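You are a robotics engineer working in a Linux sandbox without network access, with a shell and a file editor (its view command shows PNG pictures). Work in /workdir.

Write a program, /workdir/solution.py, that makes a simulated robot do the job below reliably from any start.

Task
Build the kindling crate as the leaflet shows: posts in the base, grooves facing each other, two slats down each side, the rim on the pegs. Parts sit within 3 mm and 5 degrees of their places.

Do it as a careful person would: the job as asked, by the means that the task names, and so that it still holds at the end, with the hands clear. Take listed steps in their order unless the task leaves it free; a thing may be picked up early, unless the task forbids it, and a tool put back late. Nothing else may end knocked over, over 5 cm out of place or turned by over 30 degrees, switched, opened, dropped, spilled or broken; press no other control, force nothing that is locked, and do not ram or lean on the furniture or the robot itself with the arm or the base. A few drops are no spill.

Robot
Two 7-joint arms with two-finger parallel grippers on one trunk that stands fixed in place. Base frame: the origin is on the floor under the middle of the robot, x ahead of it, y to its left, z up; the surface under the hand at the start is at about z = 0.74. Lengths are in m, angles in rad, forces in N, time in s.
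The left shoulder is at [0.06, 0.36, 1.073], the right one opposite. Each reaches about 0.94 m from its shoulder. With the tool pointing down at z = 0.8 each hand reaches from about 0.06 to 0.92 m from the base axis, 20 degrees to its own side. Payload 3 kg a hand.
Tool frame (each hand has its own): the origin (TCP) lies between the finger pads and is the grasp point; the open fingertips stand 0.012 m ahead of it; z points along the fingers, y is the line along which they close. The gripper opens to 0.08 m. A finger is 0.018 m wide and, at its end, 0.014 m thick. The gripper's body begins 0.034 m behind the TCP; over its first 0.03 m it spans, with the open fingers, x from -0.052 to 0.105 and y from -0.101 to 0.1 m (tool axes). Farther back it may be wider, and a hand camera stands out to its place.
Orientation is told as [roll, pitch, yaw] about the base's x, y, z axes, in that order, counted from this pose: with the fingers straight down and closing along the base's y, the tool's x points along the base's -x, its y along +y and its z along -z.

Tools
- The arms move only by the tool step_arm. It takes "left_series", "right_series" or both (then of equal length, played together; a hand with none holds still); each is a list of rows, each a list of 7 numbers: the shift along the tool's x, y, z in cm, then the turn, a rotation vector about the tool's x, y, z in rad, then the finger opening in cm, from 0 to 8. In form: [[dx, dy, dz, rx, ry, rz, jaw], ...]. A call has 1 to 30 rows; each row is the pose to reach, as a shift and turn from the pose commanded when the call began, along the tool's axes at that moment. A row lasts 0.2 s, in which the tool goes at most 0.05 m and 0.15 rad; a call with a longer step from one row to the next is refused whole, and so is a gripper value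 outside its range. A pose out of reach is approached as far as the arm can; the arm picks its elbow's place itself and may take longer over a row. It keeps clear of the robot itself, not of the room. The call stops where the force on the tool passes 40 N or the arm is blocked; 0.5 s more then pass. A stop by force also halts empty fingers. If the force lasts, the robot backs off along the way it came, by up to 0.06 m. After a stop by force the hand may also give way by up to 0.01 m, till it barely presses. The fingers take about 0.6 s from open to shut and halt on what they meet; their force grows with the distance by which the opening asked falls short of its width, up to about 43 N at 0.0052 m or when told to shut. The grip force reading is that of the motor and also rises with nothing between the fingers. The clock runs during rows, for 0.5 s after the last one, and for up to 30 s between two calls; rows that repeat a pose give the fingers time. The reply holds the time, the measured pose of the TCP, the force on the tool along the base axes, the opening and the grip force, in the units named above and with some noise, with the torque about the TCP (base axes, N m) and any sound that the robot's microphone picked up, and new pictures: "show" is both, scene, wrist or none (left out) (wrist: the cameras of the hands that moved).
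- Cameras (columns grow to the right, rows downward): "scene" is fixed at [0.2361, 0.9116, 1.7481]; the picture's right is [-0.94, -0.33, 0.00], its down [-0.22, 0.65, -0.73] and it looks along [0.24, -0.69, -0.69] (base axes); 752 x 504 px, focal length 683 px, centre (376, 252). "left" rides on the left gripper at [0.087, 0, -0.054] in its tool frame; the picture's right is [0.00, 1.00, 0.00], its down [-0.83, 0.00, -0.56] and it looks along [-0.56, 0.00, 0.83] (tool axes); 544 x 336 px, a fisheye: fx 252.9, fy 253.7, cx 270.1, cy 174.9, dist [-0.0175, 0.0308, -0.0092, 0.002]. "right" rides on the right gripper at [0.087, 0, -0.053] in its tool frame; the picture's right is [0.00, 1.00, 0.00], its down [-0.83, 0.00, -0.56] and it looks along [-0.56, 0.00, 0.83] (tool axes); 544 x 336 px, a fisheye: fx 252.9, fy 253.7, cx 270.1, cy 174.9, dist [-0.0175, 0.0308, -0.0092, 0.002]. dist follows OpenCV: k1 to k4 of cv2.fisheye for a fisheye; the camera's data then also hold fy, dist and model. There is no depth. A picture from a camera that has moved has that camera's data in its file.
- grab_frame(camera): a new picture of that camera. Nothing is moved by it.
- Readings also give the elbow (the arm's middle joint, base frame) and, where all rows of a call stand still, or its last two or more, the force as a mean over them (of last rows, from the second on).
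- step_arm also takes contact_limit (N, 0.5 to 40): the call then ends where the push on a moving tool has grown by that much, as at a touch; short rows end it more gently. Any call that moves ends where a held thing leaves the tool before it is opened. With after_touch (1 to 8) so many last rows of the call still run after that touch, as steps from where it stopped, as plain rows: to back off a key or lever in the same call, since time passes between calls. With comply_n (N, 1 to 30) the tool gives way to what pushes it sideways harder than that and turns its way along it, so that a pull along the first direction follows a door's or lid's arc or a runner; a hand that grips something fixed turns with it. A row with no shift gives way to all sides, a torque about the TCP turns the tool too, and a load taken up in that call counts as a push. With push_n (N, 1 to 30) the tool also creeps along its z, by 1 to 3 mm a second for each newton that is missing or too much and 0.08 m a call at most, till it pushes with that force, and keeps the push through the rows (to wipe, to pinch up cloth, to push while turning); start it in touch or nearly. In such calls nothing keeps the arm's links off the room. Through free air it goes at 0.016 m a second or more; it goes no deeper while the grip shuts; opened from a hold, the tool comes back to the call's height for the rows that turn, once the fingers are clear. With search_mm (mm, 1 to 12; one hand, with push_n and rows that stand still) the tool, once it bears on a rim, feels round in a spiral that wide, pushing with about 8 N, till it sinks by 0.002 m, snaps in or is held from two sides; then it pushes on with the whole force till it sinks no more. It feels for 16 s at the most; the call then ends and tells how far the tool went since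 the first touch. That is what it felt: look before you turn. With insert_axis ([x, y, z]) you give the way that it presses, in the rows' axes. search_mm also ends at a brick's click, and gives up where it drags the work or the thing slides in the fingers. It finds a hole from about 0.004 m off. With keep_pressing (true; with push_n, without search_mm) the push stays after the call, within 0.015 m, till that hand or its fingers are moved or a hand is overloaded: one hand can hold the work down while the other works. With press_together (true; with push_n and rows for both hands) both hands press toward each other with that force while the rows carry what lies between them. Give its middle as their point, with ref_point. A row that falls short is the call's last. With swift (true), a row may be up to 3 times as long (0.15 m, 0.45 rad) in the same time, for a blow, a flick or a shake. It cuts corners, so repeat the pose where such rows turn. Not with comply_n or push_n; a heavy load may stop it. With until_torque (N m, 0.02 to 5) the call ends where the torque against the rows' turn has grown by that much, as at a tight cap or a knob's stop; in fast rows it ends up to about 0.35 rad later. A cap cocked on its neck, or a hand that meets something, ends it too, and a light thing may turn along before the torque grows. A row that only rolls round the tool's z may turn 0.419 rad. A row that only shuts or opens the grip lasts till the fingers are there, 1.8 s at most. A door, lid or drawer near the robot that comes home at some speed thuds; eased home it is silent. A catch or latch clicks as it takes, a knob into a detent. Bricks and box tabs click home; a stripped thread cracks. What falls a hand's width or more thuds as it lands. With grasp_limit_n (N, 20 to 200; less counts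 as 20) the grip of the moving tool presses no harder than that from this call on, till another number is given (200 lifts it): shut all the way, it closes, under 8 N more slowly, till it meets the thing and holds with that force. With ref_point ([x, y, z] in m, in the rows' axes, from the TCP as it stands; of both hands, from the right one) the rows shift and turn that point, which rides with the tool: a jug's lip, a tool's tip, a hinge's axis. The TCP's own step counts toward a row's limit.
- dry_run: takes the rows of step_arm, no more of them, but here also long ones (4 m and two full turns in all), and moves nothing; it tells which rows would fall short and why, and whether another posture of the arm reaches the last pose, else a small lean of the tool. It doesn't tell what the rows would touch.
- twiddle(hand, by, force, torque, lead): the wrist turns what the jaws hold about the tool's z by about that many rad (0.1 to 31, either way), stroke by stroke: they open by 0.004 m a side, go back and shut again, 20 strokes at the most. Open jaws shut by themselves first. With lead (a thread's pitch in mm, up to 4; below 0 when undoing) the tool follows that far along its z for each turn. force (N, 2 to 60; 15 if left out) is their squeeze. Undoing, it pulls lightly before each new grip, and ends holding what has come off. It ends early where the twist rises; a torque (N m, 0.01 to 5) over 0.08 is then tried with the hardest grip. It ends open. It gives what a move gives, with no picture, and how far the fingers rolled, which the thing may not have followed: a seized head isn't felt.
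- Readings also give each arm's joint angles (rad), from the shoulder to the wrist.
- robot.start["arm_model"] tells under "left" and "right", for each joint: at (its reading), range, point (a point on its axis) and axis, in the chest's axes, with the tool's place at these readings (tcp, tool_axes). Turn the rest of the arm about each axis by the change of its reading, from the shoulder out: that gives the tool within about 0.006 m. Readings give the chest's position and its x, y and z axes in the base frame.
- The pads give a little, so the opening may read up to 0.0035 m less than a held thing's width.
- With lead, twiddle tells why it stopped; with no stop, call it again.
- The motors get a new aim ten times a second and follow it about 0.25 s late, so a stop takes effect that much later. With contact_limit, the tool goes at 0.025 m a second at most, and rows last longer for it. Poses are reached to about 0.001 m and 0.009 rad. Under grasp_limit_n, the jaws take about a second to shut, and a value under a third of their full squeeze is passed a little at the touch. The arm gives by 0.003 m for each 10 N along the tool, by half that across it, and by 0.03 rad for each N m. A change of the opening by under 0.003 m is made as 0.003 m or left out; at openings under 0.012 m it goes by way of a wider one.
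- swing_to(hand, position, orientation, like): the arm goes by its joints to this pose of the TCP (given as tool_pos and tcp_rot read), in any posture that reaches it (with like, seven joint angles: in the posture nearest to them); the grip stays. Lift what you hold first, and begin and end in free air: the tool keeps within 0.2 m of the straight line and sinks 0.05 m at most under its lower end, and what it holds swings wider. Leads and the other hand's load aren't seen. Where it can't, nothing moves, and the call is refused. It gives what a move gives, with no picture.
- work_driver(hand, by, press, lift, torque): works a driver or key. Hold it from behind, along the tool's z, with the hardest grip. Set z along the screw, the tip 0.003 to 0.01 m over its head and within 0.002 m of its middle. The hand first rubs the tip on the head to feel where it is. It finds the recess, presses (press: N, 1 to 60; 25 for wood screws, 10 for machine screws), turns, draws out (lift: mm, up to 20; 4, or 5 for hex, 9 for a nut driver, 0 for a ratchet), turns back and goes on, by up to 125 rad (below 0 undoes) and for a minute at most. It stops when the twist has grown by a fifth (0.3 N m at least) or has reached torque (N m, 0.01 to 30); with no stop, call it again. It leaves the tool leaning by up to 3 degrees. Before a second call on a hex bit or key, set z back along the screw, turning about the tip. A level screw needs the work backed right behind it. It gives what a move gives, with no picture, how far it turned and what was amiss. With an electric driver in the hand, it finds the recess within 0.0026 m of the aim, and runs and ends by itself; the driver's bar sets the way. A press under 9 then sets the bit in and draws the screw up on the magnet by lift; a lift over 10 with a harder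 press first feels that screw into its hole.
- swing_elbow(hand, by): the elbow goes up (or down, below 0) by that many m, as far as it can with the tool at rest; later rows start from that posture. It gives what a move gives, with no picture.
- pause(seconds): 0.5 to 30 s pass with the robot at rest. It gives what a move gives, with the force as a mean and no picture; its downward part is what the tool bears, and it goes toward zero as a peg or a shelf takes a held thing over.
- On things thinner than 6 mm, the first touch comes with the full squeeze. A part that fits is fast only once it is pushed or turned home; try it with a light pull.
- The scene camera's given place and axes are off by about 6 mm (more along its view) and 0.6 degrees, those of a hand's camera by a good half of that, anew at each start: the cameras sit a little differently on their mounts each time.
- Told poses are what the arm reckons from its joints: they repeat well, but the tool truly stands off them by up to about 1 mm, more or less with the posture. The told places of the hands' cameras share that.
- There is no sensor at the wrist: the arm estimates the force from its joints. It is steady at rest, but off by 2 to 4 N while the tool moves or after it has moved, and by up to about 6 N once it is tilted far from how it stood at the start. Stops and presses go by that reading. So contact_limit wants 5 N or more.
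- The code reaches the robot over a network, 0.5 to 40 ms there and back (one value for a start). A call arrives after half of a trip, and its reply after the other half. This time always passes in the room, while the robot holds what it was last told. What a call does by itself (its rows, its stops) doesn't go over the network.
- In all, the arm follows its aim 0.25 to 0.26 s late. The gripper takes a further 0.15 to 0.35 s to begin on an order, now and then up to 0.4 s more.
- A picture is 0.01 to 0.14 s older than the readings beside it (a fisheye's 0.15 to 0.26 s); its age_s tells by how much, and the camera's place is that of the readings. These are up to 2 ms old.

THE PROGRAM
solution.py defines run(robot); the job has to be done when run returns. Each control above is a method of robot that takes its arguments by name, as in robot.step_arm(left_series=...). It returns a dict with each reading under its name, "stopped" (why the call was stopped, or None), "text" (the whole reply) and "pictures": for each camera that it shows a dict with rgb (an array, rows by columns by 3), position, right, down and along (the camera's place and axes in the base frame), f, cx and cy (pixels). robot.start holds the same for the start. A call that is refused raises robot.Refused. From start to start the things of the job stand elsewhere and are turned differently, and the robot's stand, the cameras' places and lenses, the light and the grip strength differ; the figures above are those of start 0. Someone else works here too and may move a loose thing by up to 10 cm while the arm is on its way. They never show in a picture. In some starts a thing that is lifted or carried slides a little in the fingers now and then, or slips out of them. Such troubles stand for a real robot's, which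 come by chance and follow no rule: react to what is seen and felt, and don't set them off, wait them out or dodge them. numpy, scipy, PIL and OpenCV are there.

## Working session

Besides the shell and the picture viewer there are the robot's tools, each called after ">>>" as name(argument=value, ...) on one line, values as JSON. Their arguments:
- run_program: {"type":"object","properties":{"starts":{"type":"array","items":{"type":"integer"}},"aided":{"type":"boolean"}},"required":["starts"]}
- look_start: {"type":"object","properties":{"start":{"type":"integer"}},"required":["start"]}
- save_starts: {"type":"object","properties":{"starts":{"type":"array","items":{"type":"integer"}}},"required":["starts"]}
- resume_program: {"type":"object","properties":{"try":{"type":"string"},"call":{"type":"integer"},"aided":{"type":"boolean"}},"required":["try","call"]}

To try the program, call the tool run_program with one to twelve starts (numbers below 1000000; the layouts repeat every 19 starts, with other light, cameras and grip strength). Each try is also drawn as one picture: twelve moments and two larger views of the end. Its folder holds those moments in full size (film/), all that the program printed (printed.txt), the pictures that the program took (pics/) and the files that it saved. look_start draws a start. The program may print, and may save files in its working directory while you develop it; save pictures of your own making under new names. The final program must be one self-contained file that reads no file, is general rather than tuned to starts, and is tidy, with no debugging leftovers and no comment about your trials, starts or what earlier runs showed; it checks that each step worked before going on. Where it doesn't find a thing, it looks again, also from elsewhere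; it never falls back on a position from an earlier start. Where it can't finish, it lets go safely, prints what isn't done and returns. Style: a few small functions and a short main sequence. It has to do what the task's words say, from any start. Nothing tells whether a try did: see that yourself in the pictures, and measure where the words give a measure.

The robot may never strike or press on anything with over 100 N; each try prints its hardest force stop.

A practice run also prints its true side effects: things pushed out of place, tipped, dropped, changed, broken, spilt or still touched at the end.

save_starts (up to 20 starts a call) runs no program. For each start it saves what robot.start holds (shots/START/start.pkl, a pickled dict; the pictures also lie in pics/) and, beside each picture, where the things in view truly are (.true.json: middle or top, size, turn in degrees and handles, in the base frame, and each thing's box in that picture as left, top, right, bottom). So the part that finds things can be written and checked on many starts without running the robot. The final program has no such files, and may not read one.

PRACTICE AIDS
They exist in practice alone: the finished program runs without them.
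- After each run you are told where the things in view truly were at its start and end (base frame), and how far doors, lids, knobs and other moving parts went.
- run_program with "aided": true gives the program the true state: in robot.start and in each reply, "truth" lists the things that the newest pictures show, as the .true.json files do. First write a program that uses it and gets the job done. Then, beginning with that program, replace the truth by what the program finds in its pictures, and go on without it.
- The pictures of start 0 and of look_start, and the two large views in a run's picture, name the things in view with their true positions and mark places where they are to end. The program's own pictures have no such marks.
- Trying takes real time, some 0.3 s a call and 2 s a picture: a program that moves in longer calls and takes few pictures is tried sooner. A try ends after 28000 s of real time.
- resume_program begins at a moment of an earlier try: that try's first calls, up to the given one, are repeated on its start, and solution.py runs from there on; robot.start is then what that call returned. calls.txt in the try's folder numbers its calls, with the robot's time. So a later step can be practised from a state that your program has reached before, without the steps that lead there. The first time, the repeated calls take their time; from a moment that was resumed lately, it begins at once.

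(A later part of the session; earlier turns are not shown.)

```bash
cd /workdir; ls; wc -l src/*.py; cat build.sh; cat src/50_plan.py
```

```text
build.sh
clean.py
dev
pics
runs
shots
solution.py
src
start0
view
  297 src/10_geometry.py
  229 src/20_vision.py
  125 src/30_find.py
  103 src/35_stray.py
  143 src/40_hand.py
  193 src/50_plan.py
  176 src/60_job.py
  197 src/70_work.py
  162 src/80_main.py
 1625 total
#!/bin/bash
cd /workdir; cat src/*.py > clean.py
if [ "$1" = final ]; then cp clean.py solution.py; else cat clean.py dev/hook.py $1 > solution.py; fi
python -c "import ast;ast.parse(open('/workdir/solution.py').read())" && wc -l clean.py
# ---------------------------------------------------------------- planning

@dataclass(eq=False)
class Grasps:
    """The ways to grip a shape: tool poses in its frame, the widths gripped, and what speaks against each."""
    tools: np.ndarray
    widths: np.ndarray
    costs: np.ndarray


JAW_GAP = 14 * MM
HANDLING = 4


def post_grasps():
    """Grasps from the peg's end, and across a post that lies."""
    for quarter, tilt in product(QUARTERS, (-45, -20, 0, 15, 30, 45, 53)):
        yield quarter @ pose((0, 0, 0.033 - abs(tilt) * 1e-4)) @ pitch(tilt), 0.036, abs(tilt - 3) / 30
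    for quarter, z, tilt, back in product(QUARTERS, (-0.03, 0, 0.025), (60, 90, 120, -60, -90, -120), (0, 0.015)):
        where = quarter @ pose((np.sign(tilt) * back, 0, z))
        yield where @ pitch(tilt), 0.036, abs(abs(tilt) - 90) / 40 + 15 * abs(z) + 100 * back


def slat_grasps(half):
    """Grasps from the upper edge; then those that take a flat slat, by way of its end, back onto its edge."""
    shifts = [side * x for x in (4 * MM, 9 * MM, 16 * MM, 26 * MM, 0.7 * half, half - 9 * MM) for side in (1, -1)]
    best_tilt = 20 if half > 0.07 else 0
    for x, z, tilt in product(shifts, (0.007, 0.012, 0.018), (-45, -30, -15, 0, 10, 20, 30, 45)):
        yield pose((x, 0, z)) @ pitch(tilt), 0.012, abs(tilt - best_tilt) / 30 + 15 * abs(x) + 60 * (z - 0.007)
    for side, tilt in product((1, -1), (-45, 45)):
        yield pose((side * (half - 14 * MM), 0, 0.006)) @ pitch(tilt), 0.012, 2
    for quarter, (x, width), tilt in product(QUARTERS[::2], ((0, 0.032), (half - 8 * MM, 0.044)), (-45, -20, 0, 20, 45)):
        yield roll(-90) @ quarter @ pose((x, 0, 0.0085 + abs(tilt) * 5e-5)) @ pitch(tilt), width, abs(tilt) / 30 + 9 * x


def rim_grasps():
    for k, x, tilt in product(range(4), (-0.03, 0, 0.03), (-20, 0, 20, 35)):
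        across = (0.069, 0.104)[k % 2]
        for side in (1, -1):
            where = QUARTERS[k] @ pose((x, side * across, 0.006 + abs(tilt) * 1e-4))
            yield where @ pitch(tilt), 0.036, abs(tilt - 20) / 40 + 20 * abs(x) + 0.8 * (k % 2)


def base_grasps():
    """Pinches of the thin wall between a socket and the edge."""
    for side, quarter in product((1, -1), QUARTERS):
        x, y = (0.1, 0.0835) if abs(quarter[0, 0]) > 0.5 else (0.1185, 0.065)
        yield pose((x, y * side, 0.011)) @ quarter, 0.0105, 0


@cache
def grasps_of(shape):
    """All grasps at which nothing but the pads touches the part."""
    kept = []
    listed = {POST: post_grasps(), RIM: rim_grasps(), BASE: base_grasps()}
    for tool, width, cost in listed.get(shape, slat_grasps(shape.half[0])):
        if not shape.holds(carry(tool @ DOWN, hand_skin(width + JAW_GAP)), 2 * MM).any():
            kept.append((tool @ DOWN, width, cost + HANDLING))
    return Grasps(*map(np.array, zip(*kept)))


def twins(shape, where):
    """The poses at which a part looks just the same."""
    turns = [pose()] if shape is POST else QUARTERS[::2] + [pitch(180), roll(180)] * (shape in (LONG, SHORT))
    return [where @ turn for turn in turns]


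class Terrain:
    """How high things stand on the bench, as maps with growing margins round them."""

    def __init__(self, fixtures, parts):
        tops = np.maximum(fixtures, heights(parts))
        self.maps = {margin: grown(tops, margin * MM) + BENCH_Z for margin in (0, 3, 9, 24)}
        self.maps[100] = cv2.dilate(tops, np.ones((61, 61), np.uint8)) + BENCH_Z

    def headroom(self, points, margin):
        """How far the points stay above all that stands within the margin of them."""
        cells = np.clip(((points[..., :2] - MAP_CORNER) / CELL + 0.5).astype(int), 0, np.array(MAP_SIZE) - 1)
        return points[..., 2] - self.maps[margin][cells[..., 0], cells[..., 1]]

    def crowding(self, hand, tools, opening):
        """A cost that grows as the hand nears other things, and is infinite where it would touch."""
        skin, wrists = carry_each(tools, hand_skin(opening)), hand.wrists(tools)
        forearm = np.stack([wrists, wrists + 0.12 * unit(hand.shoulder - wrists)], 1)
        elbow_room = self.headroom(forearm, 100).min(1)
        tips = skin[..., 2] < BENCH_Z + 8 * MM
        cost = sum(price * ((self.headroom(skin, margin) < np.where(tips, 0, above * MM)).any(1))
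                   for margin, above, price in ((3, 2, 2.0), (9, 6, 0.7), (24, 8, 0.2)))
        touching = (self.headroom(skin, 0).min(1) < 0.5 * MM) | (elbow_room < 0.065)
        return np.where(touching, np.inf, cost + 2 * (elbow_room < 0.085))

    def costs(self, hand, grasps, where, gap=JAW_GAP):
        """What it costs this hand to use each of the grasps on a part at this pose."""
        tools = where @ grasps.tools
        costs = hand.strain(tools) + hand.strain(raised(tools, 0.14))
        for width in set(grasps.widths):
            live = np.isfinite(costs) & (grasps.widths == width)
            if live.any():
                costs[live] += self.crowding(hand, tools[live], width + gap)
        return costs

    def free_spots(self, radius):
        """The roomiest spots on the bench, if they are at least so wide, each with a cost."""
        room = CELL * cv2.distanceTransform((self.maps[0] < BENCH_Z + MM).astype(np.uint8), cv2.DIST_L2, 5)
        inland = (abs(MAP[..., 0] - 0.53) < 0.23) & (abs(MAP[..., 1]) < 0.5) & (room > radius)
        worth = np.where(inland, np.minimum(room, 0.13) + 0.1 - 0.1 * norm(MAP - (0.5, 0), axis=2), 0)
        for _ in range(7):
            cell = np.unravel_index(worth.argmax(), MAP_SIZE)
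            if worth[cell] > 0:
                yield MAP[cell], 10 * (0.23 - worth[cell])
            worth[norm(MAP - MAP[cell], axis=2) < 0.12] = 0


@dataclass(eq=False)
class Stop:
    """A pose at which a part can be put down, and what it costs to get it into the crate from there."""
    pose: np.ndarray
    onward: float = 0
    slot: Slot = None


def waystations(shape, hands, goals, terrain, later):
    """Stops on the bench where the part can be gripped anew, or by the other hand."""
    grasps = grasps_of(shape)
    rests = {POST: [pitch(90) @ quarter for quarter in QUARTERS], RIM: []}.get(shape, [pitch(90), pitch(-90), roll(90)])
    stops = []
    for rest in (pose(), *rests):
        radius = norm(carry(rest, shape.corners)[:, :2], axis=1).max() + 8 * MM
        stops += [Stop(resting(shape, pose((*spot, 0), (0, 0, k * np.pi / 4)) @ rest), cost + 3 * (rest[2, 2] < 0.5))
                  for (spot, cost), k in product(later.free_spots(radius), range(8))]
    costs = np.array([[later.costs(hand, grasps, stop.pose) for hand in hands] for stop in stops]
                     + [[terrain.costs(hand, grasps, goal.pose) for hand in hands] for goal in goals])
    onward = np.r_[np.full(len(stops), np.inf), [goal.onward for goal in goals]]
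    for _ in range(3):
        carrying = (costs + onward[:, None, None]).min(0) + grasps.costs
        onward[:len(stops)] = (costs + carrying).min((1, 2))[:len(stops)] + [stop.onward for stop in stops]
    return [Stop(stop.pose, cost) for stop, cost in zip(stops, onward) if np.isfinite(cost)]


def laybys(part, terrain):
    """Stops at which a held part is put down just as it hangs in the fingers."""
    return [Stop(resting(part.shape, pose((*spot, 0)) @ quarter @ DOWN @ part.pose), cost + 10 * HANDLING)
            for (spot, cost), quarter in product(terrain.free_spots(norm(part.shape.half)), QUARTERS)]


@dataclass(eq=False)
class Pick:
    """A way to pick a part up: the tool's pose in the part's frame, and the part's pose once gripped."""
    cost: float
    part: Part = None
    hand: Hand = None
    tool: np.ndarray = None
    gripped: np.ndarray = None
    width: float = 0
    opening: float = 0
    tries: int = 4

    def __lt__(self, other):
        return self.cost < other.cost

    def approach(self, height):
        """The tool's pose, so high over the part's top, on its way down along the faces to be gripped."""
        where = self.part.pose
        tool, across = where @ self.tool, (where @ inv(self.gripped))[:3, 1]
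        up = (0, 0, 1) - across[2] * across
        return pose(up / up[2] * (carry(where, self.part.shape.corners)[:, 2].max() + height - tool[2, 3])) @ tool


def tippings(shape, where):
    """The poses into which the closing pads can tip a part about its length, each with the angle."""
    yield where, 0
    if shape is POST and abs(where[2, 2]) < 0.5:
        yield from ((where @ spin(np.radians(lean)), abs(lean)) for lean in (20, -20))
    if shape in (LONG, SHORT) and where[2, 2] > 0.99:
        pivot = pose((0, 0, 0.011))
        yield from ((where @ pivot @ roll(lean) @ inv(pivot), abs(lean)) for lean in (18, -18, 33, -33))


def best_pick(part, hands, terrain, stops=None):
    """The cheapest way to pick the part up for one of the stops."""
    grasps, picks = grasps_of(part.shape), []
    for hand in hands:
        onward = np.min([terrain.costs(hand, grasps, stop.pose) + stop.onward for stop in stops or []]
                        + [np.full(len(grasps.costs), 0 if stops is None else np.inf)], axis=0)
        for where, lean in (tipped for twin in twins(part.shape, part.pose) for tipped in tippings(part.shape, twin)):
            gap = JAW_GAP + min(lean * 0.4, 10) * MM
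            costs = terrain.costs(hand, grasps, where, gap) + grasps.costs + onward + lean / 5
            k = costs.argmin()
            picks.append(Pick(costs[k], part, hand, inv(part.pose) @ where @ grasps.tools[k], inv(grasps.tools[k]),
                              grasps.widths[k], grasps.widths[k] + gap))
    return min(picks)
```

```bash
cd /workdir; cat src/70_work.py src/80_main.py
```

```text
# ---------------------------------------------------------------- picking up

def confirm(job, part, shots):
    """Measures a part that stands free, and makes sure that the newest shot still shows it there."""
    expected = part.pose
    share = min(refit(part, shots, job.parts, drift=SMALL_MOVE), agreement([part], shots[-1:], job.parts))
    if share < DOUBTFUL or not near(part.pose, expected, 8 * MM, np.inf):
        raise Setback(f"a {part.shape.name} is not where it was")
    if not near(part.pose, expected, 8 * MM, 0.15):
        raise Snag(f"a {part.shape.name} is turned otherwise than it seemed")


def grip(job, pick):
    """Measures the part on the way down to it, and shuts the fingers on it."""
    hand, part = pick.hand, pick.part
    hand.jaw = pick.opening
    hand.letdowns.append(part.pose @ pick.tool)
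    lookouts = np.array([part.pose @ pick.tool @ pose((0, aside, -0.11)) for aside in (0.08, -0.08)])
    shots = [view(job, hand, lookouts[hand.strain(lookouts).argmin()])]
    confirm(job, part, shots)
    travel(job, hand, part.pose @ pick.tool, 0)
    hand.move(pick.approach(0.03), STEADY, rest=4)
    shots.append(hand.shot())
    confirm(job, part, shots)
    hand.move(pick.approach(0.02))
    if not hand.move(part.pose @ pick.tool, GENTLE, contact_limit=TOUCH):
        raise Setback(f"the fingers met something over a {part.shape.name}")
    hand.set_jaw(0)
    if not -5 * MM < hand.opening - pick.width < 2 * MM:
        hand.set_jaw(pick.opening)
        raise Setback(f"the fingers missed a {part.shape.name}")
    hand.letdowns.pop()


def pick_up(job, pick):
    """Grips the part, notes how it sits in the fingers, and lifts it."""
    grip(job, pick)
    hand, part = pick.hand, pick.part
    hand.load, hand.load_width, hand.load_shots, hand.tries_left = part, hand.opening, [hand.shot()], pick.tries
    stood = inv(hand.load_shots[0].tool) @ part.pose
    expected = nudged(pick.gripped, offset(inv(pick.tool), stood) * (1, 0, 1, 0, 1, 0))
    part.base, part.slot, part.held, part.play = None, None, True, IN_FINGERS[part.shape]
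    part.pose = expected
    fit([part], hand.load_shots, job.parts, COARSE[2:])
    hand.move(raised(hand.aim, 0.03), 0.01)
    if abs(stood[1, :3]).max() < 0.99 or not near(part.pose, expected, 2.5 * MM, 0.05):
        inspect_load(job, hand)


def has_slid(job, hand, shot, slack=1.5):
    """Whether the held part's edges have moved by more pixels than the slack since it was measured."""
    _, pixels, normals, outline = seen_edges(hand.load, shot, shot.camera, job.parts, CREASES)
    across = abs(normals[:, 1]) > 0.7
    for earlier in hand.load_shots:
        before, clarity = edge_gaps(earlier, pixels, normals, outline, 2.5)
        (gaps, here), (_, nearby) = (edge_gaps(shot, pixels + before[:, None] * normals, normals, outline, reach)
                                     for reach in (slack + 0.5, 12))
        moved = clarity * ((abs(gaps) > slack) | (here < 0.2)) * (outline | (nearby > 0.5))
        if moved[across].sum() < 0.3 * clarity[across].sum() + 0.2 and moved.sum() <= 0.5 * clarity.sum():
            return False
    return True


def inspect_load(job, hand):
    """Shows the held part to the other hand's camera, to find how it has slid or swung on the pads."""
    other, part, expected = job.hands[hand is job.hands[0]], hand.load, hand.load.pose
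    own = view(job, hand, pose((0.5, 0.08 * hand.side, 0.97)) @ pitch(10) @ DOWN)
    lookout = facing(hand.aim[:3, 3] - (0, 0, 0.03), hand.side * np.pi / 2, -28, 0.34)
    other.jaw = 0.08
    other.follow(other.arc(other.aim, lookout) + [lookout] * 4)
    side = other.shot()
    side.tool = own.tool
    part.play, hiding = SLID, [gripper(hand.opening)]
    swings = [pitch(angle * sign) @ part.pose for angle, sign in product((12, 25, 40, 60, 80), (1, -1))]
    refit(part, [side], hiding, swings)
    fit([part], [side, own], hiding, COARSE[2:], OTHER_HAND)
    part.play = IN_FINGERS[part.shape]
    hand.load_shots = [own] + hand.load_shots * bool(near(part.pose, expected, 1.5 * MM, 0.02))


def check_load(job, hand, shot):
    """Measures the held part anew. A slat shows only its top edge, so the other hand has to look if it slid."""
    part = hand.load
    if hand.lost_hold():
        raise Setback(f"a {part.shape.name} slipped out of the fingers")
    expected, slid = part.pose, has_slid(job, hand, shot)
    sunk = [inv(shot.tool) @ raised(shot.pose_of(part), -depth * MM) for depth in (5, 10)]
    if part.play is EDGE_ON or refit(part, [shot], job.parts, sunk) < LIKELY:
        part.pose = expected
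        if slid:
            hand.load_shots.append(shot)
            raise Snag(f"a {part.shape.name} slid in the fingers")
    elif slid:
        hand.load_shots = [shot]
    fit([part], [shot], job.parts)


# ---------------------------------------------------------------- putting down

# The corner that leads a part into its slot (mm), and how far the part pitches and rolls toward it (degrees).
LEADS = {POST: ((10.5, 10.5, -63), 15, 15), LONG: ((88, 6, -22), 2.2, 27), SHORT: ((53, 6, -22), 3.5, 27),
         RIM: ((0, 0, 0), 0, 0)}
# That corner's way from over the opening (mm), with the shares of the pitch and the roll that are left.
ENTRY = np.array([[-2, -2.5, 8, 1, 1], [-2, -2.5, -3, 1, 1], [2.2, -2.5, -3, 1, 1], [2.2, -2.5, -3, 0, 1],
                  [0, 1.2, -3, 0, 1], [0, 2, -3, 0, 0], [0, 0, -3, 0, 0], [0, 0, -10, 0, 0]])


def way_in(slot, sides):
    """Poses in the slot's frame: one corner dips in and finds two walls, and the part is righted along them."""
    corner, full_pitch, full_roll = LEADS[slot.shape]
    corner = np.multiply(corner, (*sides, 1)) * MM
    steps = np.concatenate([np.linspace(*leg, 7) for leg in pairwise(ENTRY)])
    return np.array([pose(corner + np.r_[np.sign(corner[:2]) * (x, y), z] * MM + (0, 0, slot.depth))
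                     @ pitch(sides[0] * full_pitch * pitched) @ roll(-sides[1] * full_roll * rolled) @ pose(-corner)
                     for x, y, z, pitched, rolled in steps])


def holding_cost(terrain, hand, where):
    """What it costs to bring the held part to this pose."""
    grasp = Grasps(inv(hand.load.pose)[None], np.round([hand.opening], 3), np.zeros(1))
    return terrain.costs(hand, grasp, where)[0]


def measure_crate(job, shots):
    posts = [part for part in job.parts if part.slot in SOCKETS]
    for post in posts:
        post.local = post.slot.place
    fit([job.base, *posts], shots, job.parts, COARSE[2:])
    if agreement([job.base, *posts], shots, job.parts) < 0.45:
        raise Setback("the crate is not where it was")


def lower_in(job, hand, way, home):
    """Feels the part along its way in and slides it home; False if it catches."""
    if not hand.follow(way + way[-1:] * 3, contact_limit=TOUCH):
        return False
    shot = hand.shot()
    if has_slid(job, hand, shot, 4):
        hand.load_shots.append(shot)
        return False
    if hand.move(raised(home, 0.005), GENTLE, contact_limit=TOUCH):
        hand.move(raised(home, -0.5 * MM), CREEP, contact_limit=TOUCH)
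    return hand.tool[2, 3] < home[2, 3] + 5.5 * MM


def let_go(job, hand, where):
    """Opens the fingers and lifts them off the part; returns shots of it from two sides."""
    part = hand.load
    hand.set_jaw(hand.opening + JAW_GAP)
    hand.load, part.held, part.pose, part.play = None, False, where, ON_BENCH
    hand.move(raised(hand.aim, 0.03), 0.01)
    over = hand.aim
    return [view(job, hand, over @ pose((0, aside, -0.06))) for aside in (0.08, -0.08)]


def insert(job, hand, stop):
    """Puts the held part into its slot, and checks that it sits there."""
    part, slot, terrain = hand.load, stop.slot, job.terrain()
    turn = pose(turn=offset(pose(), inv(job.seat(slot)) @ stop.pose)[3:])
    way = min((way_in(slot, sides) @ turn for sides in product((1, -1), (1, -1))),
              key=lambda way: holding_cost(terrain, hand, job.seat(slot) @ way[7]))
    seated = slot.place @ turn @ inv(part.pose)
    aside, above = (-0.17, 0.08) if slot.shape is RIM else (0.035, 0.04)
    shots = [view(job, hand, job.base.pose @ pose((*aside * unit(seated[:2, 3]), slot.depth + above)) @ seated)]
    check_load(job, hand, shots[-1])
    if view_worth(shots[-1], job.base) < 4.2:
        shots += close_ups(job, job.base.pose)
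    measure_crate(job, shots)
    travel(job, hand, job.seat(slot) @ way[0] @ inv(part.pose), 0)
    hand.move(job.seat(slot) @ way[0] @ inv(part.pose), STEADY, rest=4)
    shots.append(hand.shot())
    check_load(job, hand, shots[-1])
    measure_crate(job, shots)
    home = raised(job.seat(slot), hang(slot)) @ turn @ inv(part.pose)
    if not lower_in(job, hand, list(job.seat(slot) @ way @ inv(part.pose)), home):
        hand.move(at_height(hand.aim, home[2, 3] + slot.depth + 0.02), GENTLE)
        hand.letdowns.append(job.seat(slot) @ way[7] @ inv(part.pose))
        raise Snag(f"a {part.shape.name} caught on its way in")
    shots = let_go(job, hand, job.seat(slot) @ turn)
    measure_crate(job, shots)
    job.parts.remove(part)
    adopt(job, slot, shots)
    if slot in job.due():
        raise Setback(f"a {part.shape.name} does not sit in its place")


def set_down(job, hand, stop):
    """Stands the held part on a free spot of the bench."""
    part = hand.load
    travel(job, hand, stop.pose @ inv(part.pose), 0)
    hand.move(raised(stop.pose, 0.03) @ inv(part.pose), STEADY, rest=4)
    check_load(job, hand, hand.shot())
    if hand.move(raised(stop.pose, 0.006) @ inv(part.pose), GENTLE, contact_limit=TOUCH):
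        hand.move(raised(stop.pose, -0.7 * MM) @ inv(part.pose), CREEP, contact_limit=TOUCH)
    confirm(job, part, let_go(job, hand, stop.pose))


# ---------------------------------------------------------------- the order of work

PATIENCE = 14


def site_cost(job, where):
    """How hard the hardest slat's place is to reach with the base at this pose."""
    tools = [np.array(twins(RIM, raised(where @ slot.place, 0.02))) @ DOWN for slot in COURSES[1]]
    return max(min(hand.strain(both).min() for hand in job.hands) for both in tools)


def draw_base_in(job):
    """If the hands cannot reach all round the base, slides it a little nearer."""
    terrain, base = job.terrain(job.base), job.base
    shifts = [pose((-far * np.cos(angle), far * np.sin(angle), 0))
              for far, angle in product((0.042, 0.03), np.radians([0, 20, -20, 40, -40]))]
    for goal in (shift @ base.pose for shift in shifts):
        clear = terrain.headroom(carry(raised(goal, 2 * MM), BASE.points), 3).min() > 0
        if clear and site_cost(job, goal) < site_cost(job, base.pose) - 0.6:
            pick = best_pick(base, job.hands, terrain, [Stop(goal)])
            if np.isfinite(pick.cost):
                grip(job, pick)
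                pick.hand.move(goal @ pick.tool, GENTLE, contact_limit=2 * TOUCH)
                pick.hand.set_jaw(pick.opening)
                base.pose = goal
                return confirm(job, base, [view(job, pick.hand, facing(goal[:3, 3], 0, 15, 0.3))])


def goals_for(job, part):
    """The next open places in the crate that suit the part."""
    courses = ([slot for slot in job.open_slots(course) if slot.shape is part.shape] for course in COURSES)
    return [Stop(where, 0, slot) for slot in next(filter(None, courses))
            for where in twins(part.shape, raised(job.seat(slot), hang(slot)))]


def detours_for(job, part):
    return waystations(part.shape, job.hands, goals_for(job, part), job.terrain(part), job.terrain(part, built=True))


def on_base(job, part):
    return overlap(part, [job.base]) > 0.15


def shut_in(job, part):
    """Whether the crate's walls, once built, would leave no room to grip the part."""
    walls = Terrain(job.fixtures, [job.base, *job.walls()])
    return part.shape is not POST and not np.isfinite(best_pick(part, job.hands, walls).cost)


def cheapest(job, parts, stops_for):
    picks = [best_pick(part, job.hands, job.terrain(part), stops_for(job, part)) for part in parts]
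    return min([Pick(np.inf), *picks])


def make_room(job, parts):
    """The pick of a part that keeps the hands from one of these, and is to be set aside."""
    movable = job.loose() + [part for part in job.parts if part.slot and job.due()[0] in SOCKETS]
    blockers = [other for part, other in product(parts, movable)
                if other is not part and near(part.pose, other.pose, 0.2, np.inf)
                and np.isfinite(best_pick(part, job.hands, job.terrain(part, other)).cost)]
    return replace(cheapest(job, blockers, detours_for), tries=0)


def picks_in_turn(job):
    """First any part that is in the way; then the one that is the easiest to bring to an open slot."""
    litter = [part for part in job.loose() if on_base(job, part)]
    yield cheapest(job, litter + [part for part in job.loose() if shut_in(job, part)], detours_for)
    yield make_room(job, litter)
    due = [part for part in job.loose() if any(slot.shape is part.shape for slot in job.due())]
    direct = cheapest(job, due, goals_for)
    yield direct if direct.cost < 2.5 * HANDLING else min(direct, cheapest(job, due, detours_for))
    yield make_room(job, due)


def choose_pick(job):
    for pick in picks_in_turn(job):
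        if np.isfinite(pick.cost):
            return pick
    raise Setback("no part that is needed can be gripped")


def deliver(job, hand, slots):
    """Puts the held part into one of the slots or, if it must wait or be gripped anew, on the bench."""
    terrain = job.terrain()

    def cost(stop):
        return holding_cost(terrain, hand, stop.pose) + stop.onward

    stops = [goal for goal in goals_for(job, hand.load) if goal.slot in slots]
    if all(cost(stop) > HANDLING for stop in stops):
        stops += detours_for(job, hand.load) + laybys(hand.load, terrain)
    stop = min(stops, key=cost)
    if not np.isfinite(cost(stop)):
        raise Setback(f"there is no room to put a {hand.load.shape.name} down")
    (insert if stop.slot else set_down)(job, hand, stop)


def abandon(job, hand):
    """Lowers whatever still hangs in the fingers onto the bench, and lets go of it."""
    if hand.opening > EMPTY:
        spots = [spot for spot, _ in job.terrain().free_spots(0.03)]
        over = pose((*spots[0] - hand.aim[:2, 3], 0.06)) @ hand.aim if spots else hand.aim
        travel(job, hand, over)
        hand.move(at_height(over, BENCH_Z + 0.02), GENTLE, contact_limit=TOUCH)
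    job.parts.remove(hand.load)
    hand.load, job.stale = None, True
    hand.set_jaw(hand.opening + JAW_GAP)


def recover(job):
    """After a setback, finds out what is in the fingers and what is on the bench."""
    if hand := job.holder():
        hand.order(hand.robot.pause, seconds=1.5)
        (abandon if hand.lost_hold() else inspect_load)(job, hand)
    if job.stale:
        take_stock(job)


def work_on(job):
    """Moves one part toward its place. One that keeps catching or is barely held is put down to be gripped anew."""
    if not job.holder():
        if job.due() == SOCKETS:
            draw_base_in(job)
        pick_up(job, choose_pick(job))
    hand = job.holder()
    hand.tries_left -= 1
    deliver(job, hand, [] if hand.tries_left < 0 or hand.barely_holds() else job.due())


def fill_one(job):
    """Works until one more slot is filled; False if that keeps failing."""
    slots = job.due()
    for _ in range(PATIENCE):
        try:
            recover(job)
            if job.due() == slots:
                work_on(job)
        except Setback as setback:
            print(f"Trying again: {setback}.")
            job.stale |= not isinstance(setback, Snag)
        if job.due() != slots:
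            return True
    return False


def withdraw(job, hand):
    """Lets go of anything that the hand still holds, and takes it clear of the crate."""
    for _ in range(3):
        with suppress(Setback):
            if hand.load:
                abandon(job, hand)
            return park(job, hand)


def run(robot):
    job = Job(robot)
    while job.due() and fill_one(job):
        pass
    for hand in job.hands:
        withdraw(job, hand)
    undone = [slot.shape.name for course in COURSES for slot in job.open_slots(course)]
    print(f"Not done; still to be built in: {', '.join(undone)}." if undone else "The crate is built.")
```

```bash
cd /workdir; cat src/10_geometry.py src/40_hand.py
```

```text
"""Builds the kindling crate: four posts, two courses of slats, then the rim.

The hand cameras find the wooden parts on the blue bench and measure them by fitting edge models.
Each part is measured before it is gripped, in the fingers, and again once it is in its place.
Poses are 4x4 matrices in metres; the drawings of the parts and of the hand are in millimetres.
"""
from contextlib import suppress
from copy import copy
from dataclasses import dataclass, replace
from functools import cache
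from itertools import cycle, pairwise, product

import cv2
import numpy as np
from numpy.linalg import inv, norm
from scipy.linalg import block_diag, eigh
from scipy.ndimage import gaussian_filter, gaussian_filter1d
from scipy.spatial.transform import Rotation

MM = 0.001
BENCH_Z = 0.74
RANDOM = np.random.default_rng(0)


class Setback(Exception):
    """A step did not work; look over the bench again and try once more."""


class Snag(Setback):
    """A step did not work, but the bench is as it was; measure any held part and try once more."""


# ---------------------------------------------------------------- poses

def pose(shift=(0, 0, 0), turn=(0, 0, 0)):
    matrix = np.eye(4)
    matrix[:3, :3] = Rotation.from_rotvec(turn).as_matrix()
    matrix[:3, 3] = shift
    return matrix


def spin(angle):
    return pose(turn=(0, 0, angle))


def pitch(degrees):
    return pose(turn=(0, np.radians(degrees), 0))


def roll(degrees):
    return pose(turn=(np.radians(degrees), 0, 0))


def raised(start, height):
    return pose((0, 0, height)) @ start


def at_height(start, z):
    return raised(start, z - start[2, 3])


def carry(by, points):
    return points @ by[:3, :3].T + by[:3, 3]


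def carry_each(poses, points):
    return points @ poses[:, :3, :3].transpose(0, 2, 1) + poses[:, None, :3, 3]


def offset(start, end):
    """The shift and the turn, in the outer axes, that lead from one pose to another."""
    turn = Rotation.from_matrix(end[:3, :3] @ start[:3, :3].T).as_rotvec()
    return np.r_[end[:3, 3] - start[:3, 3], turn]


def nudged(start, step):
    """The pose that lies an offset away from start."""
    end = pose(turn=step[3:]) @ start
    end[:3, 3] = start[:3, 3] + step[:3]
    return end


def jittered(poses, spread):
    """The poses, each moved at random by about this spread."""
    steps = RANDOM.normal(0, spread, (len(poses), 6))
    moved = poses.copy()
    moved[:, :3, :3] = Rotation.from_rotvec(steps[:, 3:]).as_matrix() @ poses[:, :3, :3]
    moved[:, :3, 3] += steps[:, :3]
    return moved


def near(first, second, distance, angle):
    step = offset(first, second)
    return norm(step[:3]) < distance and norm(step[3:]) < angle


def unit(vectors):
    return vectors / (norm(vectors, axis=-1, keepdims=True) + 1e-12)


def dots(first, second):
    return (first * second).sum(-1)


QUARTERS = [spin(k * np.pi / 2) for k in range(4)]


# ---------------------------------------------------------------- the parts

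def rectangle(half_x, half_y):
    return np.array([[half_x, -half_y], [half_x, half_y], [-half_x, half_y], [-half_x, -half_y]], float)


def circle(radius):
    angles = np.arange(16) * np.pi / 8
    return 1.02 * radius * np.c_[np.cos(angles), np.sin(angles)]


def prism(outline, low, high, caps=(-1, 1)):
    """Convex edges (end, end, normal, normal) of an outline: anticlockwise a solid, else a hole."""
    ahead = np.roll(outline, -1, 0)
    sides = unit(np.c_[(ahead - outline)[:, ::-1] * (1, -1), np.zeros(len(outline))])
    edges = []
    for a, b, side, next_side in zip(outline, ahead, sides, np.roll(sides, -1, 0)):
        for cap in caps:
            z = high if cap > 0 else low
            edges.append([(*a, z), (*b, z), (0, 0, cap), side])
        if np.cross(side, next_side)[2] > 0:
            edges.append([(*b, low), (*b, high), side, next_side])
    return edges


def corners(box):
    return np.array(list(product(*zip(box[:3], box[3:]))))


class Shape:
    """A kind of part: points along its edges, and boxes that fill it, about its middle."""

    def __init__(self, name, edges, boxes, spacing):
        edges = np.array(edges, float)
        runs = edges[:, 1] - edges[:, 0]
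        lengths = norm(runs, axis=1)
        counts = np.clip((lengths / spacing).astype(int), 1, 4 + lengths // (2 * spacing)).astype(int)
        which = np.repeat(np.arange(len(edges)), counts)
        shares = np.concatenate([(np.arange(count) + 0.8) / (count + 0.6) for count in counts])
        self.name = name
        self.points = (edges[which, 0] + shares[:, None] * runs[which]) * MM
        self.tangents = unit(runs[which])
        self.normals = edges[which, 2:]
        self.boxes = np.array(boxes) * MM
        self.corners = np.concatenate([corners(box) for box in self.boxes])
        self.half = self.corners.max(0)
        self.sample = RANDOM.permutation(np.flatnonzero(dots(self.normals[:, 0], self.normals[:, 1]) < 0.5))[:70]

    def holds(self, points, margin):
        """Which of the points lie inside the shape, grown by the margin."""
        points = points[:, None]
        return ((points > self.boxes[:, :3] - margin) & (points < self.boxes[:, 3:] + margin)).all(2).any(1)


def make_post():
    section = np.array([[-18, -18], [18, -18], [18, -6.7], [11, -6.7], [11, 6.7], [18, 6.7],
                        [18, 18], [6.7, 18], [6.7, 11], [-6.7, 11], [-6.7, 18], [-18, 18]])
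    edges = prism(section, -47, 41.8) + prism(rectangle(10.5, 10.5), -63, -47, (-1,)) + prism(circle(6), 44, 59, ())
    boxes = [[-18, -18, -47, 18, -6.7, 41.8], [-18, -18, -47, -6.7, 18, 41.8], [-11, -11, -47, 11, 11, 41.8],
             [6.7, 6.7, -47, 18, 18, 41.8], [-10.5, -10.5, -63, 10.5, 10.5, -45], [-4.6, -4.6, 40, 4.6, 4.6, 63]]
    return Shape("post", edges, boxes, 2.2)


def make_slat(name, half):
    foot, waist = half - 18, half - 26
    lower = np.array([[-half, -22], [-foot, -22], [-waist, -16], [waist, -16], [foot, -22], [half, -22]], float)
    edges = np.array(prism(np.r_[lower, -lower], -6, 6))[:, :, [0, 2, 1]]
    boxes = [[-half, -6, -16, half, 6, 16], [-half, -6, -22, -foot, 6, 22], [foot, -6, -22, half, 6, 22]]
    return Shape(name, edges, boxes, 2.8)


def make_board(name, half, hole, window, boxes):
    edges = prism(rectangle(122, 87), -half, half) + window
    for middle in rectangle(100, 65):
        edges += prism(hole[::-1] + middle, -half, half, (1,))
    return Shape(name, edges, boxes, 3.5)


POST = make_post()
LONG = make_slat("long slat", 88)
SHORT = make_slat("short slat", 53)
BASE = make_board("base", 9, rectangle(11.5, 11.5), [],
                  [[-122, -53.5, -9, 122, 53.5, 9], [-88.5, -87, -9, 88.5, 87, 9],
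                   [-122, -87, -9, -111.5, 87, 9], [111.5, -87, -9, 122, 87, 9],
                   [-122, -87, -9, 122, -76.5, 9], [-122, 76.5, -9, 122, 87, 9]])
RIM = make_board("rim", 8, circle(6.7), prism(rectangle(86, 51)[::-1], -8, 8),
                 [[-122, -87, -8, -86, 87, 8], [86, -87, -8, 122, 87, 8],
                  [-122, -87, -8, 122, -51, 8], [-122, 51, -8, 122, 87, 8]])
KIT = {BASE: 1, RIM: 1, POST: 4, LONG: 4, SHORT: 4}

# How far a part may be from where it is expected: shifts, then turns.
ON_BENCH = np.array([30, 30, 0.3, 1.5, 1.5, 500]) * MM
IN_CRATE = np.array([0.5, 0.5, 0.1, 2, 2, 20]) * MM
LET_GO = np.array([1, 1, 0.5, 5, 5, 15]) * MM
EDGE_ON = np.array([1.5, 0.7, 0.05, 0.5, 0.5, 8]) * MM
IN_FINGERS = {POST: np.array([1.5, 0.7, 3, 3, 15, 5]) * MM, RIM: np.array([1.5, 1, 3, 15, 15, 8]) * MM,
              LONG: EDGE_ON, SHORT: EDGE_ON}
SLID = np.array([15, 0.2, 15, 2, 300, 3]) * MM
ASKEW = np.array([2, 2, 2, 40, 40, 40]) * MM


class Part:
    """One piece of the kit. In a hand, its pose is in that tool's frame; in the crate, it follows the base."""

    def __init__(self, shape, where, play=ON_BENCH, base=None, slot=None):
        self.shape, self.play, self.base, self.slot, self.held = shape, play, base, slot, False
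        self.pose = where

    @property
    def pose(self):
        return self.base.pose @ self.local if self.base else self.local

    @pose.setter
    def pose(self, where):
        self.local = inv(self.base.pose) @ where if self.base else where


@dataclass(eq=False)
class Slot:
    """A part's place in the base's frame, and how far it slides down from first entering."""
    shape: Shape
    place: np.ndarray
    depth: float


def slat_course(z):
    depth = 0.1198 - z
    return [slot for side in (1, -1) for slot in (Slot(LONG, pose((0, 0.065 * side, z)), depth),
                                                  Slot(SHORT, pose((0.1 * side, 0, z)) @ QUARTERS[1], depth))]


SOCKETS = [Slot(POST, pose((-x, -y, 0.056)) @ QUARTERS[k - 1], 0.016) for k, (x, y) in enumerate(rectangle(0.1, 0.065))]
COURSES = [SOCKETS, slat_course(0.031), slat_course(0.075), [Slot(RIM, pose((0, 0, 0.1058)), 0.0212)]]


def hang(slot):
    """How far over its seat a part is let go: between two posts the hand just fails to reach the base."""
    return 3 * MM if slot.shape is SHORT and slot in COURSES[1] else 0


def resting(shape, turned):
    """The same place and turn, with the part's lowest corner on the bench."""
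    return raised(turned, BENCH_Z - carry(turned, shape.corners)[:, 2].min())


def settled(shape, where):
    """The nearest pose at which the part lies flat on the bench."""
    up = where[:3, abs(where[2, :3]).argmax()]
    return resting(shape, nudged(where, np.r_[0, 0, 0, np.cross(up * np.sign(up[2]), (0, 0, 1))]))


# ---------------------------------------------------------------- the hand's drawing

DOWN = pitch(180)
MOUNT = pose((0.0866, 0, -0.0533), (-0.4673, -0.4673, 1.5206))


def finger_boxes(opening):
    inner = opening / MM / 2
    finger = np.array([[-9, inner, -7, 9, inner + 14, 12], [-10, inner + 6, -14, 10, inner + 19, -7],
                       [-11, inner + 9, -34, 11, inner + 26, -14]])
    return np.r_[finger, finger[:, [0, 4, 2, 3, 1, 5]] * (1, -1, 1, 1, -1, 1)] * MM


def gripper(opening):
    """The gripper as a thing that hides its load from the other hand."""
    boxes = [*finger_boxes(opening) / MM, [-23, -104, -115, 23, 104, -31]]
    part = Part(Shape("gripper", prism(rectangle(23, 104), -115, -31), boxes, 50), pose())
    part.held = True
    return part


def box_skin(box, spacing):
    """Points all over the faces of a box."""
    axes = [np.linspace(low, high, int(np.ceil((high - low) / spacing)) + 1) for low, high in zip(box[:3], box[3:])]
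    points = np.array(list(product(*axes)))
    return points[((points == box[:3]) | (points == box[3:])).any(1)]


@cache
def hand_skin(opening):
    """Points all over the fingers, the gripper's body, the wrist and the camera on its stalk."""
    body = np.array([[-20, -101, -58, 20, 101, -34], [-52, -16, -82, -28, 16, -46]]) * MM
    wrist = np.array([[-26, -101, -112, 26, 101, -82], [-80, -80, -160, 80, 80, -120]]) * MM
    camera = carry(pose((0.094, 0, -0.067)) @ pitch(45), box_skin(np.array([-12, -13, -12, 12, 13, 12]) * MM, 0.01))
    stalk = carry(pose((0.054, 0, -0.084)) @ pitch(-21), box_skin(np.array([-28, -9, -5, 28, 9, 5]) * MM, 0.01))
    return np.concatenate([camera, stalk] + [box_skin(box, 0.0135) for box in (*finger_boxes(opening), *body)]
                          + [box_skin(box, 0.041) for box in wrist])


# ---------------------------------------------------------------- the hands

BRISK, STEADY, GENTLE, CREEP = 0.045, 0.02, 0.005, 0.0015  # metres a row
TOUCH = 11  # newtons
EMPTY = 5 * MM
ELBOW_UP = [-0.6, -0.48, 0, 2.47, 0, 1.14, -0.79]  # the joints with the hand at home


def eased(length, pace):
    """Shares of a way, one a row, that begin and end softly."""
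    count = int(np.ceil(1.5 * length / pace))
    shares = np.arange(1, count + 1) / max(count, 1)
    return shares * shares * (3 - 2 * shares)


class Hand:
    """One arm with its gripper and its camera."""

    def __init__(self, robot, name, side):
        self.robot, self.name, self.side = robot, name, side
        self.shoulder = robot.start["chest position"] + np.array([0.06, 0.36 * side, 0])
        self.home = self.from_polar([0.6 * side, 0.4, 1.1, 0, 0, 0])
        self.mount, self.cast = MOUNT, colour_cast(robot.start["pictures"][name])
        self.letdowns, self.cramped = [], False
        self.read(robot.start)
        self.aim, self.jaw = self.tool, 0.08
        self.load, self.load_width, self.load_shots, self.tries_left = None, 0, [], 0

    def read(self, reply):
        turn = Rotation.from_euler("xyz", reply[f"{self.name}_tcp_rot"]).as_rotvec()
        self.tool = pose(reply[f"{self.name}_tool_pos"], turn) @ DOWN
        self.opening = reply[f"{self.name}_gripper_width"]
        self.wound_up = abs(reply[f"{self.name}_joint angles"][2]) > 0.5

    def order(self, control, **arguments):
        """Calls one of the robot's controls and takes its readings; returns why it stopped, if it did."""
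        try:
            reply = control(**arguments)
        except self.robot.Refused as refusal:
            raise Setback(refusal) from None
        self.read(reply)
        return reply["stopped"]

    def lost_hold(self):
        return abs(self.opening - self.load_width) > 4 * MM

    def barely_holds(self):
        """Whether the load has slid down to the last few millimetres of the pads."""
        pads = corners(np.array([-0.007, 0.003 - self.opening / 2, 0, 0.007, self.opening / 2 - 0.003, 0.008]))
        return not self.load.shape.holds(carry(inv(self.load.pose), pads), 0).any()

    def to_polar(self, tools):
        """Heading and distance from the shoulder, height, two tilts, and the wrist's twist from mid-range."""
        x, y = (tools[..., :2, 3] - self.shoulder[:2]).T
        heading = np.arctan2(y, x)
        turn = Rotation.from_euler("z", -heading) * Rotation.from_matrix((tools @ DOWN)[..., :3, :3])
        yaw = 2 * np.arctan2(*turn.as_quat().T[2:])
        tilt = (turn * Rotation.from_euler("z", -yaw)).as_rotvec().T
        twist = (yaw + self.side * np.pi / 4 + np.pi) % (2 * np.pi) - np.pi
        return np.array([heading, np.hypot(x, y), tools[..., 2, 3], tilt[0], tilt[1], twist])

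    def from_polar(self, polar):
        heading, distance, z, *tilt, twist = polar
        return (pose((*self.shoulder[:2], z), (0, 0, heading)) @ pose((distance, 0, 0), (*tilt, 0))
                @ spin(twist - self.side * np.pi / 4) @ DOWN)

    def wrists(self, tools):
        """Where the middle of the wrist is at these poses of the tool."""
        along = tools[:, :3, 2]
        outward = tools[:, :3, 3] - 0.207 * along - self.shoulder
        return self.shoulder + outward - 0.088 * unit(outward - dots(outward, along)[:, None] * along)

    def strain(self, tools):
        """A cost that grows near the arm's limits and where it has failed before; infinite out of reach."""
        span = norm(self.wrists(tools) - self.shoulder, axis=1)
        slack = np.array([(0.708 - span) / 0.03, (span - 0.232) / 0.03, (2.7 - abs(self.to_polar(tools)[5])) / 0.4,
                          (0.25 + self.side * tools[:, 1, 3]) / 0.2, (-tools[:, 2, 2] - 0.55) / 0.1])
        wariness = sum(norm((tools - failed)[:, :3] * (1, 1, 1, 5), axis=(1, 2)) < 0.3 for failed in self.letdowns)
        return np.where((slack < 0).any(0), np.inf, (np.clip(1 - slack, 0, 1) ** 2).sum(0) + wariness)

    def arc(self, start, goal):
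        """Poses, one a row, along a way that bends round the shoulder."""
        first, way = self.to_polar(start), self.to_polar(goal) - self.to_polar(start)
        length = norm(way[:3] * (first[1] + max(way[1], 0), 1, 1))
        angle = abs(way[0]) + norm(way[3:])
        return [self.from_polar(first + share * way) for share in eased(max(length, angle / 3), BRISK)]

    def follow(self, poses, **options):
        """Runs through the poses. False if it was to stop at a touch, and did."""
        for first in range(0, len(poses), 20):
            leg = poses[first:first + 20]
            steps = [offset(pose(), inv(self.aim) @ goal) for goal in leg]
            rows = [np.r_[100 * step[:3], step[3:], 100 * self.jaw].tolist() for step in steps]
            stopped = self.order(self.robot.step_arm, **{f"{self.name}_series": rows}, **options)
            if stopped and options:
                self.aim = min([self.aim, *leg], key=lambda goal: norm((goal - self.tool) * (1, 1, 1, 30))).copy()
                self.aim[:3, 3] = self.tool[:3, 3]
                return False
            if stopped:
                self.aim = self.tool
                raise Setback(stopped)
            if not near(self.tool, leg[-1], (12 if options else 5) * MM, 0.04):
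                self.fall_short(leg[-1])
            self.aim, self.cramped = leg[-1], False
            if options and self.tool[2, 3] > self.aim[2, 3] + 2.5 * MM:
                return False
        return True

    def fall_short(self, goal):
        """Notes a pose that was not reached; if the arm is stuck in free air, swings it clear."""
        if self.cramped and self.tool[2, 3] > BENCH_Z + 0.13:
            self.unwind()
        self.aim, self.cramped = self.tool, True
        self.letdowns.append(goal)
        raise Setback(f"the {self.name} hand fell short")

    def move(self, goal, pace=BRISK, rest=0, **options):
        """Goes straight to the goal and rests there for so many rows."""
        way = offset(self.aim, goal)
        count = int(max(norm(way[:3]), norm(way[3:]) / 3) / pace) + 1
        return self.follow([nudged(self.aim, way * (k + 1) / count) for k in range(count)] + [goal] * rest, **options)

    def unwind(self):
        """Swings the arm up into its usual posture; the elbow wanders off as the hand goes to and fro."""
        heading, distance = self.to_polar(self.tool)[:2]
        goal = self.from_polar([heading, np.clip(distance, 0.4, 0.6), self.home[2, 3], 0, 0, 0])
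        turn = Rotation.from_matrix((goal @ DOWN)[:3, :3]).as_euler("xyz")
        with suppress(Setback):
            self.order(self.robot.swing_to, hand=self.name, position=goal[:3, 3].tolist(),
                       orientation=turn.tolist(), like=ELBOW_UP)
        self.aim = self.tool

    def set_jaw(self, jaw):
        self.jaw = jaw
        self.follow([self.aim] * 2)

    def shot(self):
        """Takes a picture, and trims the aim by where the camera tells that the tool really is."""
        shot = Shot(self, self.robot.grab_frame(camera=self.name)["pictures"][self.name], self.opening)
        self.aim = nudged(self.aim, offset(self.aim, shot.tool) * np.repeat([0.6, 0.2], 3))
        return shot
```

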